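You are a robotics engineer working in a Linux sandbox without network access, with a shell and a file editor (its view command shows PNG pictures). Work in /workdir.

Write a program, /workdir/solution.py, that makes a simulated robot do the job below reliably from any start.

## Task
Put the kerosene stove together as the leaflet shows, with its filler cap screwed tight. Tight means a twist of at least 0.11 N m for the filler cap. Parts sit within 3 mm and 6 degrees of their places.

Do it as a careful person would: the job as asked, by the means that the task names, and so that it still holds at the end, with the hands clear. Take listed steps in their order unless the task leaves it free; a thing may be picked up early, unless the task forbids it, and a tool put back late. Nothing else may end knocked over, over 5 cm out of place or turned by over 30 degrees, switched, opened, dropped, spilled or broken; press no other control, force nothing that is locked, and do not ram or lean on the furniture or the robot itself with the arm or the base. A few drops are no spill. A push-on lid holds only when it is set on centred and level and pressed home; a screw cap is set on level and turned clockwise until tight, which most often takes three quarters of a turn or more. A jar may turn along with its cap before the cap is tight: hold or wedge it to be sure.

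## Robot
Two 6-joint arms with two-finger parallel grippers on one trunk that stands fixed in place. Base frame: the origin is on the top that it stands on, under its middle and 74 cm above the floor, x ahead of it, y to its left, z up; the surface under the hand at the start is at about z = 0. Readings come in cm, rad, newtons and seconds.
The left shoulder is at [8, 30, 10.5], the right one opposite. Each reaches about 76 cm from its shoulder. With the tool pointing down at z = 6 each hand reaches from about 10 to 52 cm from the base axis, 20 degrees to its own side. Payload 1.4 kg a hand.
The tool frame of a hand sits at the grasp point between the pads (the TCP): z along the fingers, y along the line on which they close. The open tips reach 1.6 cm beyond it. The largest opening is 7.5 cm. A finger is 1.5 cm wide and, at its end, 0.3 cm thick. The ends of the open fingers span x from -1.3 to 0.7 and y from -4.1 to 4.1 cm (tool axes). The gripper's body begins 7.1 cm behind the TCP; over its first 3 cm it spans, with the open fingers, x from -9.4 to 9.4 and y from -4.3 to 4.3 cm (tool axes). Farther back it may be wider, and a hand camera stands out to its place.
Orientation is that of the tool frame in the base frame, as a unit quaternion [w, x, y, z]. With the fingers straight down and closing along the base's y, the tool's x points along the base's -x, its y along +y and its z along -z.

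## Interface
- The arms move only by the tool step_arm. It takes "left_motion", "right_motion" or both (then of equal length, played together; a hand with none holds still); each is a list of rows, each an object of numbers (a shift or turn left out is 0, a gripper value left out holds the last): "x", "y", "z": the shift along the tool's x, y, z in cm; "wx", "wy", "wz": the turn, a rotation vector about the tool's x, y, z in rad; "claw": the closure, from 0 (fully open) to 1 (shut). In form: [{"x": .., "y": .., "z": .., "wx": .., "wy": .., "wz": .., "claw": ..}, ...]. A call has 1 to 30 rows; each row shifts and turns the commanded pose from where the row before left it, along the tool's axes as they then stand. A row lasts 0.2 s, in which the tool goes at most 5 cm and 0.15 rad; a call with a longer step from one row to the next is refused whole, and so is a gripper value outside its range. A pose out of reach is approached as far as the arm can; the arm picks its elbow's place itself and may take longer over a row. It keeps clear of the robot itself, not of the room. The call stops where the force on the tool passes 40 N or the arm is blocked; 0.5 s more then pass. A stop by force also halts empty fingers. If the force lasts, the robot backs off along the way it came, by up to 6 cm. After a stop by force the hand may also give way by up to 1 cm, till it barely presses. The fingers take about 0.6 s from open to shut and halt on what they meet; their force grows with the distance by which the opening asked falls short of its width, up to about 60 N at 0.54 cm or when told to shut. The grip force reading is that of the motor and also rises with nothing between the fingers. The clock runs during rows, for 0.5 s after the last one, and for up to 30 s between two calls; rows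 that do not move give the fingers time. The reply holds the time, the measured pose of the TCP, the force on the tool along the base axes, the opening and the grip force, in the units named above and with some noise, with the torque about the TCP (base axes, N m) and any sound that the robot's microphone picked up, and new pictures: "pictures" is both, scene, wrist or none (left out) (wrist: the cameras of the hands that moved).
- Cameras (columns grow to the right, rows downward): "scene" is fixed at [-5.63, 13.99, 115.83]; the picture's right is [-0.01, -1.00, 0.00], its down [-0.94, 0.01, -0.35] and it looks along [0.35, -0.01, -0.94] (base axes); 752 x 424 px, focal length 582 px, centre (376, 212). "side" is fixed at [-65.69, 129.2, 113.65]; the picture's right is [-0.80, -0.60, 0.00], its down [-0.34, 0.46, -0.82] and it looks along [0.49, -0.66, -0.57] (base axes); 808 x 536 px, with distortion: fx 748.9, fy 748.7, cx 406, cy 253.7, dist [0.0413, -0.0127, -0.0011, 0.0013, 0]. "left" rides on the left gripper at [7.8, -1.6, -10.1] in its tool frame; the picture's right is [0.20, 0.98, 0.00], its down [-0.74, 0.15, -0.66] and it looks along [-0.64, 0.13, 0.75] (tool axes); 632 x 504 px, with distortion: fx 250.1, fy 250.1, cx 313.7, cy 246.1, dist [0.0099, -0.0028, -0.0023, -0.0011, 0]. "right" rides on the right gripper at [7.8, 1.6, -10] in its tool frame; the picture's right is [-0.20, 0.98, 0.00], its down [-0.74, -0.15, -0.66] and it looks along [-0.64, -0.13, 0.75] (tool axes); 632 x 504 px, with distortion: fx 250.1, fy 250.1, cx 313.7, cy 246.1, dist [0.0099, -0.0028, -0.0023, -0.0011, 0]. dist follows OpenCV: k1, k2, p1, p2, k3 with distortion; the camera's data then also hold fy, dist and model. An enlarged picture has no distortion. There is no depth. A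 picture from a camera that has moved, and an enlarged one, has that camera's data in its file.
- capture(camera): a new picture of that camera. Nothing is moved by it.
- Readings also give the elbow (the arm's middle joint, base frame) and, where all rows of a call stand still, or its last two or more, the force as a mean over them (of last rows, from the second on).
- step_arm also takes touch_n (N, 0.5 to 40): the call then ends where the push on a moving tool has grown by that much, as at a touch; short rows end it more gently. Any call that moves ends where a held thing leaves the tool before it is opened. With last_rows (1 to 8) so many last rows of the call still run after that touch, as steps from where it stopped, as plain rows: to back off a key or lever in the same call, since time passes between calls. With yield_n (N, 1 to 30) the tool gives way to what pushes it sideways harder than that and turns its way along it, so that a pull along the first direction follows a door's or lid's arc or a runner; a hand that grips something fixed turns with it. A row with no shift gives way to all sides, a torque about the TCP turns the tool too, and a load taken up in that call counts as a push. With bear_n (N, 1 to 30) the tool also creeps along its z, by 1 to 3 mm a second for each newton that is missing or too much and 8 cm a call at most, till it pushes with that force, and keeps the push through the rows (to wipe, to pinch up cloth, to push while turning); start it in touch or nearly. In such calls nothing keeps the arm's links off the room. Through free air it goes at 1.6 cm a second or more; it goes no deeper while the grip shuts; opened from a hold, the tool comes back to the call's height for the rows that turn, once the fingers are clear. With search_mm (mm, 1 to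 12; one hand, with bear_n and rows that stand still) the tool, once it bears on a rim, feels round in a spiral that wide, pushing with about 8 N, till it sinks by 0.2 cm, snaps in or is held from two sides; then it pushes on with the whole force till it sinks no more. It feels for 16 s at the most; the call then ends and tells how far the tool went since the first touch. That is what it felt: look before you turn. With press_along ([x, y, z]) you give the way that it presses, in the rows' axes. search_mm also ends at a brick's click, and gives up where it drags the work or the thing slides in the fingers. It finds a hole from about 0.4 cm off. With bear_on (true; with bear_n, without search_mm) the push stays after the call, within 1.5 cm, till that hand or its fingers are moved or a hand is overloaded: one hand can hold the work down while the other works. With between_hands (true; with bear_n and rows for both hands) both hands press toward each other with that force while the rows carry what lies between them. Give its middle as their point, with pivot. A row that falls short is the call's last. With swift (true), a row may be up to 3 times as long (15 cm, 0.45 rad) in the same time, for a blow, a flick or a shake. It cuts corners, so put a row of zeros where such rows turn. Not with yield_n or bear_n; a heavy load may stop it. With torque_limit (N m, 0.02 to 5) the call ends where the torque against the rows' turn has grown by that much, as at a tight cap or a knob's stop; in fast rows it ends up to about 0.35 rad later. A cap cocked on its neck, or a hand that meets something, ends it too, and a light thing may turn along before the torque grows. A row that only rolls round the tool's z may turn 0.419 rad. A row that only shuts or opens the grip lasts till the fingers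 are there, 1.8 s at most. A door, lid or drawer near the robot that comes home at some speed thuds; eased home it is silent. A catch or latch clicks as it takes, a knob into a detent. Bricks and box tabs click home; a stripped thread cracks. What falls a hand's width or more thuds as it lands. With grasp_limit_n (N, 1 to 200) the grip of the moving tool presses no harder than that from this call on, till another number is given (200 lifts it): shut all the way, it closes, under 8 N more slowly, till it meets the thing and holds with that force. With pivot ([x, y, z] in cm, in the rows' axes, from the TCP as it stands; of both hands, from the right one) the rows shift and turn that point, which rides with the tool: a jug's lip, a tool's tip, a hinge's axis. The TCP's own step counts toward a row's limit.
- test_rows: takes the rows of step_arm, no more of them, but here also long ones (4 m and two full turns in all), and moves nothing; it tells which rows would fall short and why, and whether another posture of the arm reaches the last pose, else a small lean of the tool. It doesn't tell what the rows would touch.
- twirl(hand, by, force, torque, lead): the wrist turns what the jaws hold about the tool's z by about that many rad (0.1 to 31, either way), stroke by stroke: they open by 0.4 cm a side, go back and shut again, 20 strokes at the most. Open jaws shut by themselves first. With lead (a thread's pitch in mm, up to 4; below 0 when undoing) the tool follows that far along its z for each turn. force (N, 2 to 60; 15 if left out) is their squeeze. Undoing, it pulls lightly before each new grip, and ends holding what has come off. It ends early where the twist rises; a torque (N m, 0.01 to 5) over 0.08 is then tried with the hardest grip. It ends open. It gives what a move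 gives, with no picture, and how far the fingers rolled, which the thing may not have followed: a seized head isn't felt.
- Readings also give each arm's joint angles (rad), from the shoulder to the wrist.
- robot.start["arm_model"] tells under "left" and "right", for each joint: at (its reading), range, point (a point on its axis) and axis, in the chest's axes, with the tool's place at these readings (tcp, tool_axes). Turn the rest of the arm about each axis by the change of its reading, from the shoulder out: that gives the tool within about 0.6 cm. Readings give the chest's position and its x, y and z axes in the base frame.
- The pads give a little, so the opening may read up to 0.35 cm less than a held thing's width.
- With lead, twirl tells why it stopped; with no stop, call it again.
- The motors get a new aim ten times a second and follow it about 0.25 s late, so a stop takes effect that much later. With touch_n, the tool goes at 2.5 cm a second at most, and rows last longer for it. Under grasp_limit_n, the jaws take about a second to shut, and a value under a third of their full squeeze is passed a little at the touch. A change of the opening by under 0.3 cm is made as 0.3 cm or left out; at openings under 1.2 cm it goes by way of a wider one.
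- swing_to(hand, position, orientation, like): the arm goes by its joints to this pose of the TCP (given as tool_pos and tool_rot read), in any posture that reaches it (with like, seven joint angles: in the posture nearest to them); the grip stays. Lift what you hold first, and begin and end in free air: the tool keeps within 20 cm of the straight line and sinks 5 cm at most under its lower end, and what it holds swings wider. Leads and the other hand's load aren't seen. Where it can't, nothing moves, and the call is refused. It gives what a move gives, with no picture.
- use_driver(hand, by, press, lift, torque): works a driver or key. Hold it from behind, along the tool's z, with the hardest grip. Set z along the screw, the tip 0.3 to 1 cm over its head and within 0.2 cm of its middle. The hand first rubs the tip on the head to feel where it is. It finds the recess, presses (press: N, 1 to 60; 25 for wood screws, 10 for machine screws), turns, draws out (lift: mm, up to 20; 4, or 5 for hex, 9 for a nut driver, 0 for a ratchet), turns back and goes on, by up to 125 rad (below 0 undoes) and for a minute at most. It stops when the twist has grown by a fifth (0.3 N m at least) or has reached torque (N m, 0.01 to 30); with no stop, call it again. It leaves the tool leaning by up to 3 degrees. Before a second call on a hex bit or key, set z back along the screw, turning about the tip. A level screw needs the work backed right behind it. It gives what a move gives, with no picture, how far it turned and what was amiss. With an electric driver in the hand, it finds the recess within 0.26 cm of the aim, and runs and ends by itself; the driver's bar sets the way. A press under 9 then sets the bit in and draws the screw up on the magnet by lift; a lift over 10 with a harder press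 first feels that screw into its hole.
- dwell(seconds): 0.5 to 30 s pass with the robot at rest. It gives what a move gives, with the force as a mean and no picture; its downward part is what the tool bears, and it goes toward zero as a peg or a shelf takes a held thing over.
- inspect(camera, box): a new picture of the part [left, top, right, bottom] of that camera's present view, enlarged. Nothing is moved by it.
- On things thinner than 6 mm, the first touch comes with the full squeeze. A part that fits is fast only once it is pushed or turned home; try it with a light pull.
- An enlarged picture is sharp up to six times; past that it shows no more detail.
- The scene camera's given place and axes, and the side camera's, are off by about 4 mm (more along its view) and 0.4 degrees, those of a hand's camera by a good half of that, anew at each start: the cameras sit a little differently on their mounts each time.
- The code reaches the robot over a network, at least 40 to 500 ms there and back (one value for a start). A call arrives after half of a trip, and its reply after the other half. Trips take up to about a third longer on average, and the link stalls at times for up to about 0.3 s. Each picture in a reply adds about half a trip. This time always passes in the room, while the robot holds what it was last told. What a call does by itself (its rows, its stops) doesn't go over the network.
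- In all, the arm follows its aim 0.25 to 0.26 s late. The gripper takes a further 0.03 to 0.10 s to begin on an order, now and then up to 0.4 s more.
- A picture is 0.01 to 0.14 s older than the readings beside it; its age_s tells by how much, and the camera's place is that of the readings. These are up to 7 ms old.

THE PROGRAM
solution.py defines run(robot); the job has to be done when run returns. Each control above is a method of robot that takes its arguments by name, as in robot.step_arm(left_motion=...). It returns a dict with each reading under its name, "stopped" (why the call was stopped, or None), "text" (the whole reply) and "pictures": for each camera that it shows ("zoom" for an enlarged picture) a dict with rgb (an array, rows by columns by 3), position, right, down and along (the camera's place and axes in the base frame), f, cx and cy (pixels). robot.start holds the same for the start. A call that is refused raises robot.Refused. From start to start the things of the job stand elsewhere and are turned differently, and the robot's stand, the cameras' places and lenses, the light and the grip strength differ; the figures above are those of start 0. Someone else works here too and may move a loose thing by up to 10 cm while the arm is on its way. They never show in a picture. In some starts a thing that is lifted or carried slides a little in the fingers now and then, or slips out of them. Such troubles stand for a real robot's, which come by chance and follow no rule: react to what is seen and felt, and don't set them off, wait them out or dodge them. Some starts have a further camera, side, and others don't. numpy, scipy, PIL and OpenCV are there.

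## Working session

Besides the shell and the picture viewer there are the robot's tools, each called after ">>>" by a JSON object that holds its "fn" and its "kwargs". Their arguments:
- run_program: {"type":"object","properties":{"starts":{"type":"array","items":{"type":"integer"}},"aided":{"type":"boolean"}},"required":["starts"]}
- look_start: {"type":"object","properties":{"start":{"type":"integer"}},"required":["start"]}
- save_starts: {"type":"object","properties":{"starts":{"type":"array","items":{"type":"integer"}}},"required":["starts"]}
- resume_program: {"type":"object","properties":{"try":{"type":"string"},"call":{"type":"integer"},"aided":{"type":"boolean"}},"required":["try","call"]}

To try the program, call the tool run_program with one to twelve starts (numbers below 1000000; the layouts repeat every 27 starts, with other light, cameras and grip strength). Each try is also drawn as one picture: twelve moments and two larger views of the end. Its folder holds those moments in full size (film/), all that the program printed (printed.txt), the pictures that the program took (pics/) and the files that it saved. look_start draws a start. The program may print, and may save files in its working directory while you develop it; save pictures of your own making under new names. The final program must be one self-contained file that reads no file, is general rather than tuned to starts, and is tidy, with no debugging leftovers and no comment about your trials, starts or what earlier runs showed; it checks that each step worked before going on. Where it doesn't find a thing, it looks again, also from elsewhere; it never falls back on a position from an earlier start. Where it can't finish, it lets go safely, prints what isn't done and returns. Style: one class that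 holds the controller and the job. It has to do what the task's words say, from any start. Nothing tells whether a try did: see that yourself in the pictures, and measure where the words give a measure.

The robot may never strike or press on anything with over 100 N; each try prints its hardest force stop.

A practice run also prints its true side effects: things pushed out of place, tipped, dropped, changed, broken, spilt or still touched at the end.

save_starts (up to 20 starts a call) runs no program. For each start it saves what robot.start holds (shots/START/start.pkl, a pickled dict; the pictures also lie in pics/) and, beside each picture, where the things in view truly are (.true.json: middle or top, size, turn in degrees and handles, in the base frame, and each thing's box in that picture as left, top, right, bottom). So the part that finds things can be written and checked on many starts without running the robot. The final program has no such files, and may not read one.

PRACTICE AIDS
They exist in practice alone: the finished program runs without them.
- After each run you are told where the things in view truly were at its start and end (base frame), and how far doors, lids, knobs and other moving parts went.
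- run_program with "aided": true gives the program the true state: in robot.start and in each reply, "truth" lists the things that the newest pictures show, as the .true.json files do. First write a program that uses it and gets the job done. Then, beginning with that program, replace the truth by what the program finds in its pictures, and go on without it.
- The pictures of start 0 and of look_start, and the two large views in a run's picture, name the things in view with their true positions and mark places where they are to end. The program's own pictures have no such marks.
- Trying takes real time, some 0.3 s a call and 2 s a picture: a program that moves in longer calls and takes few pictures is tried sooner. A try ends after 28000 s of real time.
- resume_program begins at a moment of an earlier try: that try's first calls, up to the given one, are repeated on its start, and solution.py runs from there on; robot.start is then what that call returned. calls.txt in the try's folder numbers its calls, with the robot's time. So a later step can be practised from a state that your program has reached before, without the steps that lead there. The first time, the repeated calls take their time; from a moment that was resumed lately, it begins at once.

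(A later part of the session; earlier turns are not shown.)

View /workdir/runs/012_start5/film.png

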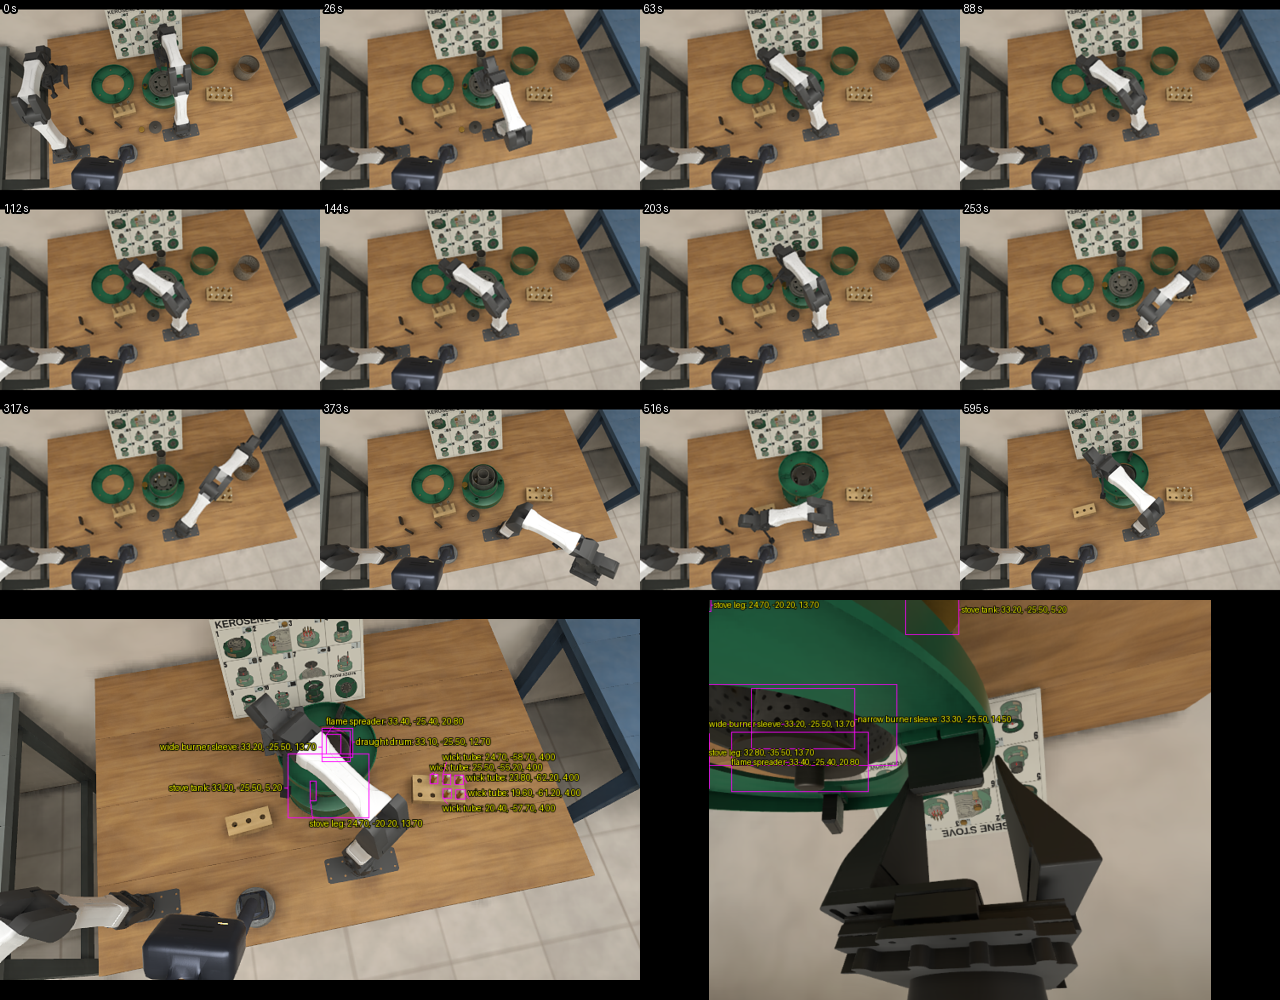

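```bash
cd /workdir; wc -l w/src/*.py; cat w/src/a_base.py
```

```text
  637 w/src/a_base.py
  395 w/src/b_est.py
  129 w/src/c_motion.py
  180 w/src/d_plan.py
  237 w/src/e_job.py
 1578 total
"""Puts the kerosene stove together with two arms.

Every thing on the table is a known shape.  Its outline is matched to the edges in the
pictures, and one Kalman filter holds the poses of all things together with the errors
of the arms and cameras.  Lengths are in cm, angles in rad, poses are 4x4 matrices.
"""
from itertools import product

import cv2
import numpy as np
from scipy.sparse.csgraph import dijkstra
from scipy.spatial.transform import Rotation

cv2.setNumThreads(1)


class Record:
    """A bundle of named values."""

    def __init__(self, **values):
        self.__dict__.update(values)


# ---------------------------------------------------------------- poses

def turn(axis, angle):
    """Turn about x, y or z (0, 1, 2); an array of angles gives an array of poses."""
    angle = np.asarray(angle, float)
    out = np.zeros(angle.shape + (4, 4))
    a, b = (axis + 1) % 3, (axis + 2) % 3
    out[..., axis, axis] = out[..., 3, 3] = 1
    out[..., a, a] = out[..., b, b] = np.cos(angle)
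    out[..., b, a] = np.sin(angle)
    out[..., a, b] = -np.sin(angle)
    return out


def shift(x=0.0, y=0.0, z=0.0):
    out = np.eye(4)
    out[:3, 3] = x, y, z
    return out


def planar(x, y, yaw=0.0, z=0.0):
    return shift(x, y, z) @ turn(2, yaw)


def inverse(pose):
    return np.linalg.inv(pose)


def to_pose(step):
    """Pose of a step given as rotation vector and shift."""
    out = shift(*step[3:])
    out[:3, :3] = Rotation.from_rotvec(step[:3]).as_matrix()
    return out


def to_step(pose):
    return np.concatenate([Rotation.from_matrix(pose[..., :3, :3]).as_rotvec(), pose[..., :3, 3]], -1)


def apply(pose, points):
    return np.asarray(points, float) @ np.swapaxes(pose[..., :3, :3], -1, -2) + (
        pose[..., None, :3, 3] if pose.ndim > 2 else pose[:3, 3])


def adjoint(pose):
    """Carries a small step from the pose's own axes into those it is given in."""
    out = np.zeros((6, 6))
    out[:3, :3] = out[3:, 3:] = pose[:3, :3]
    out[3:, :3] = np.cross(pose[:3, 3], pose[:3, :3].T).T
    return out


def lean(pose):
    """Angle between a pose's z axis and the vertical."""
    return np.arccos(np.clip(pose[..., 2, 2], -1, 1))


def polar(radius, angle):
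    return radius * np.cos(angle), radius * np.sin(angle)


def length(vectors):
    return np.linalg.norm(vectors, axis=-1)


# ---------------------------------------------------------------- the arms

SHOULDER = {"left": (6.0, 30.0, 10.5), "right": (6.0, -30.0, 10.5)}
SHOULDER_OFFSET, UPPER_ARM, FOREARM, ELBOW_BEND, WRIST = 2.0, 26.4, 25.224, 0.2402, 7.4
TOOL = (4.4, 0.0, 16.63)
JOINT_AXES = (2, 1, 1, 1, 0, 2)
JOINT_LOW = np.array([-2.58, -1.536, 0.4, -1.536, -1.45, -2.059])
JOINT_HIGH = np.array([2.58, 2.059, 3.0, 1.536, 1.45, 2.059])
JOINT_LAG = np.array([0.0045, 0.010, 0.009, 0.008, 0.005, 0.006])
JOINT_SCATTER = np.array([0.002, 0.002, 0.002, 0.0015, 0.0012, 0.0015])
JOINT_PLAY = 0.003
ENCODER_STEP = np.radians(0.1)
TUCKED = np.array([0.0, -0.45, 1.45, 1.4, 0.0, 0.0])
PARKED = {"left": np.array([2.35, 0.1, 1.3, 1.2, 0.0, 0.0]), "right": np.array([-2.35, 0.1, 1.3, 1.2, 0.0, 0.0])}
FULL_OPENING = 7.5
ROW_SHIFT, ROW_TURN = 4.95, 0.148


def links(stand, joints):
    """Frames of the six links and of the tool of an arm on this stand, for one posture or an array of them."""
    q = np.moveaxis(np.asarray(joints, float), -1, 0)
    base = stand @ turn(2, q[0])
    upper = base @ shift(SHOULDER_OFFSET) @ turn(1, q[1])
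    fore = upper @ shift(z=UPPER_ARM) @ turn(1, q[2] - ELBOW_BEND)
    pitch = fore @ shift(z=FOREARM) @ turn(1, q[3] + ELBOW_BEND)
    yaw = pitch @ shift(z=WRIST) @ turn(0, q[4])
    roll = yaw @ turn(2, q[5])
    return base, upper, fore, pitch, yaw, roll, roll @ shift(*TOOL)


def tool_pose(stand, joints):
    return links(stand, joints)[-1]


def joint_screws(stand, joints):
    """The small step of the hand, in base axes, that each joint makes."""
    return np.stack([adjoint(frame)[:, axis] for frame, axis in zip(links(stand, joints), JOINT_AXES)], 1)


def solve_joints(stand, pose):
    """Joint angles for tool poses; not a number where a pose is too far away."""
    pose = inverse(stand) @ pose
    wrist = pose[..., :3, 3] - pose[..., :3, :3] @ TOOL
    pan = np.arctan2(wrist[..., 1], wrist[..., 0])
    local = turn(2, -pan) @ pose
    pitch = np.arctan2(local[..., 0, 2], local[..., 2, 2])
    pitch = (pitch + 1.5) % (2 * np.pi) - 1.5
    yaw = -np.arcsin(np.clip(local[..., 1, 2], -1, 1))
    rest = turn(0, -yaw) @ turn(1, -pitch) @ local
    out = length(wrist[..., :2]) - SHOULDER_OFFSET - WRIST * np.sin(pitch)
    up = wrist[..., 2] - WRIST * np.cos(pitch)
    cosine = (out ** 2 + up ** 2 - UPPER_ARM ** 2 - FOREARM ** 2) / (2 * UPPER_ARM * FOREARM)
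    bend = np.arccos(np.where(abs(cosine) < 1, cosine, np.nan))
    upper = np.arctan2(out, up) - np.arctan2(FOREARM * np.sin(bend), UPPER_ARM + FOREARM * np.cos(bend))
    elbow = bend + ELBOW_BEND
    return np.stack([pan, upper, elbow, pitch - upper - elbow, yaw,
                     np.arctan2(rest[..., 1, 0], rest[..., 0, 0])], -1)


def joint_room(joints):
    """Distance of postures from the nearest joint stop."""
    return np.nan_to_num(np.minimum(joints - JOINT_LOW, JOINT_HIGH - joints).min(-1), nan=-1.0)


def gravity_load(joints):
    """Rough share of the arm's weight on shoulder, elbow and wrist."""
    _, upper, fore, pitch, _, _, tool = links(np.eye(4), joints)
    ahead = [*polar(1, joints[0]), 0]
    shoulder, elbow, wrist = (frame[:3, 3] @ ahead for frame in (upper, fore, pitch))
    hand = apply(tool, (-3, 0, -13)) @ ahead
    return np.array([hand + 0.8 * wrist + 1.5 * elbow - 3.3 * shoulder,
                     hand + 0.6 * wrist - 1.6 * elbow, hand - wrist]) / 30


def read_tool(reply, side):
    pose = shift(*reply[side + "_tool_pos"])
    pose[:3, :3] = Rotation.from_quat(np.roll(reply[side + "_tool_rot"], -1)).as_matrix()
    return pose


def read_joints(reply, side):
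    angles = reply[side + "_joint angles"]
    sign = -1 if side == "left" else 1
    return np.array([sign * angles[0], angles[1], angles[3], angles[4],
                     sign * (angles[5] - np.pi / 2), sign * angles[6]])


def wrist_reach(joints):
    """Distance of the wrist from the axis of the arm's base; near zero, rows cannot steer the arm."""
    upper, fore, pitch = np.moveaxis(np.cumsum(joints[..., 1:4], -1), -1, 0)
    return SHOULDER_OFFSET + UPPER_ARM * np.sin(upper) + FOREARM * np.sin(fore - ELBOW_BEND) + WRIST * np.sin(pitch)


def raised(stand, joints, height):
    """A posture with the hand so much higher, and as little turned as the joints allow."""
    above = solve_joints(stand, shift(z=height) @ tool_pose(stand, joints))
    if np.isnan(above).any() or wrist_reach(above) < 6:
        above = joints - (0, height / 45, 0, 0, 0, 0)
    return np.clip(above, np.minimum(JOINT_LOW + 0.08, joints), np.maximum(JOINT_HIGH - 0.08, joints))


def densely(postures, step):
    return np.vstack([postures[:1]] + [np.linspace(a, b, int(abs(b - a).max() / step) + 2)[1:]
                                       for a, b in zip(postures, postures[1:])])


def paced(stand, postures, pace):
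    """Postures for successive rows along a way, starting and ending gently; pace 1 is the top speed."""
    dense = densely(postures, 0.03)
    poses = tool_pose(stand, dense)
    steps = to_step(inverse(poses[:-1]) @ poses[1:])
    effort = np.maximum(length(steps[:, :3]) / ROW_TURN, length(steps[:, 3:]) / ROW_SHIFT) / pace
    effort = np.cumsum(np.r_[0, np.maximum(effort, abs(np.diff(dense, axis=0)).max(1) / 0.3) + 1e-9])
    count = int(effort[-1] + 1 + min(effort[-1], 2))
    speeds = np.minimum(np.minimum(np.arange(1, count + 1) / 2, np.arange(count, 0, -1) / 3), 1)
    reached = np.cumsum(np.r_[0, speeds]) / speeds.sum() * effort[-1]
    return np.stack([np.interp(reached, effort, joint) for joint in dense.T], 1)


def rows_between(start, end):
    """Rows of step_arm that take the commanded pose from one place to another."""
    step = to_step(inverse(start) @ end)
    count = int(max(length(step[:3]) / ROW_TURN, length(step[3:]) / ROW_SHIFT)) + 1
    poses = np.array([to_pose(step * k / count) for k in range(count + 1)])
    return [dict(zip(("wx", "wy", "wz", "x", "y", "z"), row.tolist())) for row in to_step(inverse(poses[:-1]) @ poses[1:])]


# ---------------------------------------------------------------- shapes

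def make_shape(rings=(), lines=(), rods=(), solids=(), boxes=(), spacing=0.25):
    """A thing in its own axes.

    Edges: rings (x, y, r, z), lines (start, end), sides of rods (x, y, r, z0, z1).
    Matter: solids (x, y, inner r, outer r, z0, z1), boxes (pose, half sizes).
    """
    points, tangents = [np.zeros((0, 3))], [np.zeros((0, 3))]
    for x, y, radius, z in rings:
        angles = np.linspace(0, 2 * np.pi, int(np.clip(2 * np.pi * radius / spacing, 16, 72)), endpoint=False)
        points.append(np.c_[(*polar(radius, angles), 0 * angles)] + (x, y, z))
        tangents.append(np.c_[(*polar(1, angles + np.pi / 2), 0 * angles)])
    for start, end in lines:
        on_line, along = sample_line(start, end, spacing)
        points.append(on_line)
        tangents.append(along)
    solids = np.array(solids, float).reshape(-1, 6)
    pieces = [np.vstack([np.c_[(*polar(outer, np.arange(12) * np.pi / 6), np.full(12, z))] + (x, y, 0)
                         for z in (z0, z1)]) for x, y, _, outer, z0, z1 in solids]
    pieces += [apply(pose, np.array(list(product((-1, 1), repeat=3))) * half) for pose, half in boxes]
    hull = np.vstack(pieces or points)
    return Record(points=np.vstack(points), tangents=np.vstack(tangents), rods=rods, solids=solids, boxes=boxes,
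                  spacing=spacing, pieces=pieces, hull=hull, radius=length(hull[:, :2]).max(), height=hull[:, 2].max())


def sample_line(start, end, spacing):
    span = np.subtract(end, start, dtype=float)
    count = int(np.clip(length(span) / spacing, 2, 30))
    return start + (np.arange(count)[:, None] + 0.5) / count * span, np.tile(span / length(span), (count, 1))


def frame_lines(half_x, half_y, z, pose=np.eye(4)):
    corners = apply(pose, [(half_x * a, half_y * b, z) for a, b in ((-1, -1), (1, -1), (1, 1), (-1, 1))])
    return list(zip(corners, np.roll(corners, 1, 0)))


def block_lines(half_x, half_y, height):
    posts = [((half_x * a, half_y * b, 0), (half_x * a, half_y * b, height)) for a, b in product((-1, 1), repeat=2)]
    return frame_lines(half_x, half_y, 0) + frame_lines(half_x, half_y, height) + posts


def block(half_x, half_y, z0, z1, pose=np.eye(4)):
    return pose @ shift(z=(z0 + z1) / 2), np.array([half_x, half_y, (z1 - z0) / 2])


def sleeve_shape(inner, outer, height):
    return make_shape(rings=[(0, 0, r, z) for r in (inner, outer) for z in (0, height)],
                      rods=[(0, 0, outer, 0, height)], solids=[(0, 0, inner, outer, 0, height)])


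def rack_shape(half_x, half_y, height):
    return make_shape(lines=block_lines(half_x, half_y, height), boxes=[block(half_x, half_y, 0, height)], spacing=0.5)


def finger_shape(opening):
    """The outline of the two fingers as the hand's camera sees it."""
    lines = []
    for side in (-1, 1):
        corners = [(x, side * (opening / 2 + y), z) for x, y, z in FINGER_OUTLINE]
        lines += list(zip(corners, corners[1:]))
    return make_shape(lines=lines)


FINGER_OUTLINE = ((-4.19, 0, -3.6), (-1.65, 0, 0.19), (-0.44, 0, 1.57), (0.58, 0, 1.6), (0.72, 0.23, 1.49),
                  (0.86, 0.64, -1.39), (1.01, 1.73, -4.4))
FINGER_TIP = 1.6

BURNER_TOP, NECK_TOP, SOCKET_TOP = 8.7, 10.4, 9.14
CAP_SEAT, WICK_SEAT, LEG_SEAT = 9.35, 6.22, 6.22
FILLER = (0.0, -10.13)
WICK_HOLES = [polar(4.26, np.radians(22.5 + 45 * k)) for k in range(8)]
SOCKETS = [polar(9.93, np.radians(90 + 120 * k)) for k in range(3)]
SLOTS = [turn(2, np.radians(30 + 120 * k)) @ shift(9.33) for k in range(3)]
WICK_RACK_HOLES = [(3.6 * (i - 1.5), 4.4 * (j - 0.5)) for j in range(2) for i in range(4)]
< truncated lines 320-383 >
...(radius, np.arctan2(toward[1], toward[0]) + side * np.arccos(radius / length(toward)))
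            on_line, along = sample_line((x + dx, y + dy, z0), (x + dx, y + dy, z1), shape.spacing)
            points.append(on_line)
            tangents.append(along)
    return np.vstack(points), np.vstack(tangents)


def hidden_by(shape, points, eye, skin=0.03):
    """Which points the shape's matter hides from the eye (all in the shape's axes)."""
    rays = eye - points
    hidden = np.zeros(len(points), bool)
    if len(shape.solids):
        x, y, inner, outer, z0, z1 = shape.solids.T
        rise = np.where(abs(rays[:, 2:]) < 1e-6, 1e-6, rays[:, 2:])
        ends = (z0 + skin - points[:, 2:]) / rise, (z1 - skin - points[:, 2:]) / rise
        near, far = np.maximum(np.minimum(*ends), 0), np.minimum(np.maximum(*ends), 1)
        dx, dy = points[:, :1] - x, points[:, 1:2] - y
        a = rays[:, :1] ** 2 + rays[:, 1:2] ** 2 + 1e-9
        b = dx * rays[:, :1] + dy * rays[:, 1:2]
        least, first, last = (a * u * u + 2 * b * u + dx * dx + dy * dy for u in (np.clip(-b / a, near, far), near, far))
        hidden |= ((near < far) & (least < (outer - skin) ** 2) & (np.maximum(first, last) > (inner + skin) ** 2)).any(1)
    for pose, half in shape.boxes:
        start, ray = apply(inverse(pose), points), rays @ pose[:3, :3]
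        ray = np.where(abs(ray) < 1e-6, 1e-6, ray)
        ends = (skin - half - start) / ray, (half - skin - start) / ray
        hidden |= np.maximum(np.minimum(*ends).max(1), 0) < np.minimum(np.maximum(*ends).min(1), 1)
    return hidden


def distance_to(shape, points):
    """Signed distance from points in the shape's axes to its matter."""
    def outside(beyond):
        return length(np.maximum(beyond, 0)) + np.minimum(beyond.max(-1), 0)

    least = np.full(len(points), np.inf)
    for x, y, inner, outer, z0, z1 in shape.solids:
        radius = np.hypot(points[:, 0] - x, points[:, 1] - y)
        across = np.maximum(radius - outer, inner - radius) if inner else radius - outer
        least = np.minimum(least, outside(np.c_[across, np.maximum(z0 - points[:, 2], points[:, 2] - z1)]))
    for pose, half in shape.boxes:
        least = np.minimum(least, outside(abs(apply(inverse(pose), points)) - half))
    return least


def hand_balls(opening):
    """Balls (x, y, z, r) in tool axes that cover the gripper."""
    balls = [(x, y, -7.9, 2.2) for x in (-7.8, -4.4, -1.0) for y in (-2.7, 0, 2.7)]
    balls += [(-4.4, 0, z, 3.1) for z in (-11.5, -15, -18.5)] + [(x, 0, -12, 1.4) for x in (0, 2, 4, 6)]
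    balls += [(8.5, y, -10.9, 2.0) for y in (-1.7, 1.7)]
    for z, back, thick in FINGER_SECTIONS:
        r = thick / 2
        for x in np.linspace(back + r, 0.8 - r, int((0.8 - back - thick) / max(0.45, 1.4 * r)) + 2):
            balls += [(x, side * (opening / 2 + r), z, r) for side in (-1, 1)]
    return np.array(balls)


def shape_balls(shape, spacing=1.5):
    """Balls that cover the walls of a shape."""
    def levels(low, high):
        return np.linspace(low, high, int((high - low) / spacing) + 2)

    points = [apply(pose, list(product(*(levels(-h, h) for h in half)))) for pose, half in shape.boxes]
    for x, y, inner, outer, z0, z1 in shape.solids:
        for radius, z in product(levels(inner, outer) if outer - inner > 2 else [outer], levels(z0, z1)):
            angles = np.linspace(0, 2 * np.pi, int(2 * np.pi * radius / spacing) + 2)[1:]
            points.append(np.c_[(*polar(radius, angles), 0 * angles)] + (x, y, z))
    points = np.vstack(points)
    return np.c_[points, np.full(len(points), 0.2)]


def moved_balls(pose, balls):
    centres = apply(pose, balls[:, :3])
    return np.concatenate([centres, np.broadcast_to(balls[:, 3:], centres.shape[:-1] + (1,))], -1)


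def arm_balls(stand, joints, in_hand):
    """Balls in base axes that cover an arm and what is in its hand, for each of these postures."""
    _, upper, fore, pitch, _, _, tool = links(stand, joints)
    return np.concatenate([moved_balls(tool, in_hand), moved_balls(pitch, WRIST_BALLS),
                           moved_balls(fore, FOREARM_BALLS), moved_balls(upper, UPPER_ARM_BALLS)], -2)


FINGER_SECTIONS = ((1.45, -0.55, 0.3), (1.0, -0.95, 0.4), (0.45, -1.45, 0.5), (-0.2, -2.1, 0.58), (-0.95, -2.75, 0.68),
                   (-1.8, -3.5, 0.9), (-2.8, -4.5, 1.25), (-4.0, -5.7, 1.7), (-5.3, -8.0, 2.2), (-6.8, -9.7, 2.5))
WRIST_BALLS = np.array([(0, 0, 0, 3.5), (-4.5, 0, 3, 3), (-3.5, 0, WRIST, 3.3), (-7, 0, WRIST, 3.5)])
FOREARM_BALLS = np.array([(-0.08 * (FOREARM - z), 0, z, 4.2) for z in (0, 5, 10, 15, 20)])
UPPER_ARM_BALLS = np.array([(0, 0, z, 3.5) for z in (14, 18, 22)])


# ---------------------------------------------------------------- pictures

def camera_pose(picture):
    u, _, v = np.linalg.svd(np.c_[picture["right"], picture["down"], picture["along"]])
    pose = shift(*picture["position"])
    pose[:3, :3] = u @ v
    return pose


def make_view(picture, camera):
    return Record(rgb=picture["rgb"], camera=camera, dist=picture.get("dist"), blocked=None,
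                  focal=np.array([picture["f"], picture.get("fy", picture["f"])], float),
                  centre=np.array([picture["cx"], picture["cy"]], float) - 0.5)


def project(view, points):
    """Pixels of points given in the camera's axes."""
    flat = points[..., :2] / np.maximum(points[..., 2:], 1e-3)
    if view.dist is not None:
        k1, k2, p1, p2 = view.dist[:4]
        x, y = flat[..., 0], flat[..., 1]
        square = np.minimum(x * x + y * y, 4)
        gain = 1 + k1 * square + k2 * square ** 2
        flat = np.stack([x * gain + 2 * p1 * x * y + p2 * (square + 2 * x * x),
                         y * gain + p1 * (square + 2 * y * y) + 2 * p2 * x * y], -1)
    return view.centre + view.focal * flat


def pick_pixels(image, pixels):
    """Image values at an array of rows of pixels."""
    return cv2.remap(image, pixels.astype(np.float32), None, cv2.INTER_LINEAR)


def channel_mean(image):
    return (image[..., 0] + image[..., 1] + image[..., 2]) / 3


def gradients(rgb):
    """Colour gradients along columns and rows, relative to the brightness nearby."""
    image = cv2.GaussianBlur(rgb.astype(np.float32), (0, 0), 0.9)
    level = cv2.blur(channel_mean(image), (31, 31))[..., None] + 25
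    return cv2.Sobel(image, -1, 1, 0, scale=1 / 8) / level, cv2.Sobel(image, -1, 0, 1, scale=1 / 8) / level


def edge_field(gx, gy, faint=0.03):
    """Direction of the edges as a doubled angle, of length one at a clear edge."""
    xx, xy, yy = channel_mean(gx * gx), channel_mean(gx * gy), channel_mean(gy * gy)
    return np.dstack([xx - yy, 2 * xy]) / (xx + yy + faint ** 2)[..., None]


def doubled(normals):
    return np.c_[normals[:, 0] ** 2 - normals[:, 1] ** 2, 2 * normals[:, 0] * normals[:, 1]]


def edge_geometry(view, pose, points, tangents):
    """Pixels and normals of edge points, and how the pixels move with a small step of the pose."""
    pixels = project(view, apply(pose, points))
    moves = np.stack([project(view, apply(pose, points + 1e-3 * axis)) - pixels for axis in np.eye(3)], -1) * 1e3
    along = np.einsum("nij,nj->ni", moves, tangents)
    normals = np.c_[-along[:, 1], along[:, 0]] / (length(along)[:, None] + 1e-9)
    return pixels, normals, np.concatenate([np.cross(points[:, None], moves), moves], -1)


def nearest_edges(grads, pixels, normals, reach):
    """Offset along each normal to the best edge within reach, and that edge's weight."""
    offsets = np.arange(-np.ceil(2 * reach) - 1, np.ceil(2 * reach) + 2) / 2
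    line = pixels[:, None] + offsets[:, None] * normals[:, None]
    aside = np.c_[normals[:, 1], -normals[:, 0]][:, None]
    gx, gy = (sum(pick_pixels(grad, line + k * aside) for k in (-1.2, 0, 1.2)) / 3 for grad in grads)
    across = np.sqrt(channel_mean((gx * normals[:, None, :1] + gy * normals[:, None, 1:]) ** 2))
    whole = np.sqrt(channel_mean(gx * gx + gy * gy))
    middle = across[:, 1:-1]
    peak = (middle >= across[:, :-2]) & (middle > across[:, 2:]) & (middle > 0.012) & (middle > 0.85 * whole[:, 1:-1])
    merit = peak * np.sqrt(middle) * np.exp(-(offsets[1:-1] / reach) ** 2)
    best, rows = merit.argmax(1) + 1, np.arange(len(pixels))
    before, at, after = (across[rows, best + k] for k in (-1, 0, 1))
    found = merit.max(1) > 0
    offset = offsets[best] + 0.25 * (before - after) / np.minimum(before - 2 * at + after, -1e-9)
    return np.where(found, offset, 0), found * np.minimum(at / 0.04, 1)


def search_step(field, pixels, normals, moves, spread):
    """The step of a pose, drawn from its covariance, that lays its outline best on the edges."""
    every = slice(None, None, len(pixels) // 250 + 1)
    pixels, wanted, moves = pixels[every], doubled(normals[every]).astype(np.float32), moves[every]
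    root = np.linalg.cholesky(spread)
    scale = np.sqrt(((moves @ root) ** 2).sum((1, 2)).mean())
    slopes = np.concatenate([moves @ root, pixels[..., None]], -1).transpose(1, 0, 2).astype(np.float32)
    random = np.random.default_rng(0)
    draws = random.normal(size=(int(np.clip(30 * scale ** 2, 300, 5000)), 6)) * 1.4
    for blur in [b for b in (5.0, 3.0) if scale > 2 * b] + [2.0, 1.3, 0.8, 0.8]:
        spots = slopes @ np.c_[draws, np.ones(len(draws))].T.astype(np.float32)
        found = cv2.remap(cv2.GaussianBlur(field, (0, 0), blur), spots[0], spots[1], cv2.INTER_LINEAR)
        merit = (wanted[:, 0] @ found[..., 0] + wanted[:, 1] @ found[..., 1]) / len(wanted)
        best = draws[np.argsort(0.002 * (draws ** 2).sum(1) - merit)[:16]]
        draws = np.vstack([best, np.repeat(best, 40, 0) + random.normal(size=(640, 6)) * min(0.6, blur / scale)])
    return root @ best[0]


def match_outline(view, pose, spread, points, tangents):
    """Fits edge points to a view, starting from a pose in camera axes with the given covariance.

    Returns the step to the best pose, the information gained and the share of points on an edge.
    """
    pixels, normals, moves = edge_geometry(view, pose, points, tangents)
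    doubt = np.sqrt(np.einsum("nij,jk,nik->n", moves, spread, moves).mean())
    margin = 3.5 * doubt + 25
    low = np.maximum(pixels.min(0) - margin, 0).astype(int)
    high = (pixels.max(0) + margin).astype(int)
    grads = gradients(view.rgb[low[1]:high[1], low[0]:high[0]])
    step = search_step(edge_field(*grads), pixels - low, normals, moves, spread) if doubt > 1 else np.zeros(6)
    prior = np.linalg.inv(spread)
    for reach in (3.5, 2.5, 2.0, 1.5, 1.5):
        pixels, normals, moves = edge_geometry(view, pose @ to_pose(step), points, tangents)
        offset, strength = nearest_edges(grads, pixels - low, normals, reach)
        slopes = np.einsum("ni,nij->nj", normals, moves)
        change = np.zeros(6)
        for _ in range(4):
            weight = strength / (1 + ((offset - slopes @ change) / (0.35 * reach)) ** 2)
            information = slopes.T @ (slopes * weight[:, None])
            change = np.linalg.solve(information + prior, slopes.T @ (weight * offset) - prior @ step)
        step = step + change
    share = np.mean(np.sqrt(strength) * (abs(offset - slopes @ change) < 0.9))
    return Record(step=step, information=information, share=share, surprise=step @ prior @ step, count=len(points))


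def finger_mask(view, tool, opening):
    """The pixels that the gripper covers; the tool's pose is given in camera axes."""
    bodies = [[(x, y, z) for x in (-9.7, 1.3) for y in (-10, 10) for z in (-5.7, -7.5)]]
    for side, levels in product((-1, 1), (((1.7, -0.8, 0.35), (-1.2, -3.2, 0.8)), ((-1.2, -3.2, 0.8), (-6, -7.5, 2.9)))):
        bodies.append([(x, side * (opening / 2 + y), z) for z, back, thick in levels for x in (back, 0.85)
                       for y in (0, thick)])
    mask = np.zeros(view.rgb.shape[:2], np.uint8)
    for body in bodies:
        cv2.fillConvexPoly(mask, cv2.convexHull(project(view, apply(tool, body)).round().astype(np.int32)), 1)
    return cv2.dilate(mask, np.ones((5, 5), np.uint8)) > 0


def in_picture(view, pixels, border=4):
    size = np.array(view.rgb.shape[1::-1])
    inside = ((pixels > border) & (pixels < size - 1 - border)).all(-1)
    if view.blocked is not None:
        spot = np.clip(pixels.round(), 0, size - 1).astype(int)
        inside &= ~view.blocked[spot[..., 1], spot[..., 0]]
    return inside


MAP_STEP = 0.3
MAP_X, MAP_Y = np.arange(-18, 90, MAP_STEP), np.arange(-96, 96, MAP_STEP)


def from_above(view, pose, height):
    """A view's picture as a map of the level at this height, at twice the maps' resolution."""
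    x, y = np.meshgrid(*(np.linspace(axis[0] - MAP_STEP / 4, axis[-1] + MAP_STEP / 4, len(axis) // 4)
                         for axis in (MAP_X, MAP_Y)))
    size = 2 * len(MAP_X), 2 * len(MAP_Y)
    points = apply(inverse(pose), np.dstack([x, y, np.full_like(x, height)]))
    pixels = np.where(points[..., 2:] > 0.5 * length(points[..., :2])[..., None], project(view, points), -1e5)
    grid = np.dstack(np.meshgrid(*(np.linspace(0, coarse - 1, fine) for coarse, fine in zip(x.shape[::-1], size))))
    pixels = pick_pixels(pixels.astype(np.float32), grid)
    seen = np.ones(view.rgb.shape[:2], np.uint8) if view.blocked is None else np.uint8(~view.blocked)
    return pick_pixels(view.rgb, pixels), cv2.erode(pick_pixels(seen, pixels), np.ones((7, 7), np.uint8))


def edge_map(view, pose, height):
    """Edge field and colours of a view as seen from above."""
    rgb, seen = from_above(view, pose, height)
    return [cv2.resize(image, (len(MAP_X), len(MAP_Y)), interpolation=cv2.INTER_AREA)
            for image in (edge_field(*gradients(rgb)) * seen[..., None], rgb)]


def level_merit(field, points, tangents, yaw):
    """How well a level outline, turned by yaw, lies on the edges at each place of an edge map."""
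    spots = np.round(apply(turn(2, yaw), points)[:, :2] / MAP_STEP).astype(int)
    half, (rows, columns) = abs(spots).max(), field.shape[:2]
    planes = cv2.split(cv2.copyMakeBorder(field, half, half, half, half, cv2.BORDER_CONSTANT))
    merit = np.zeros((rows, columns), np.float32)
    for (x, y), weights in zip(spots + half, doubled(apply(turn(2, yaw + np.pi / 2), tangents)) / len(points)):
        for plane, weight in zip(planes, weights):
            cv2.scaleAdd(plane[y:y + rows, x:x + columns], weight, merit, merit)
    return merit


def peaks(merit, yaws, count, apart=1.5):
    """Poses on the table at the highest peaks of a merit map."""
    size = int(2 * apart / MAP_STEP) | 1
    rows, columns = np.nonzero((merit >= cv2.dilate(merit, np.ones((size, size), np.uint8))) & (merit > 0.03))
    order = np.argsort(-merit[rows, columns])[:count]
    return [planar(MAP_X[j], MAP_Y[i], yaws[i, j]) for i, j in zip(rows[order], columns[order])]


def paint(mask, points, value):
    """Fills the hull of points of the table in a map."""
    spots = np.round((points[:, :2] - (MAP_X[0], MAP_Y[0])) / MAP_STEP).astype(np.int32)
    cv2.fillConvexPoly(mask, cv2.convexHull(spots), value)
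```

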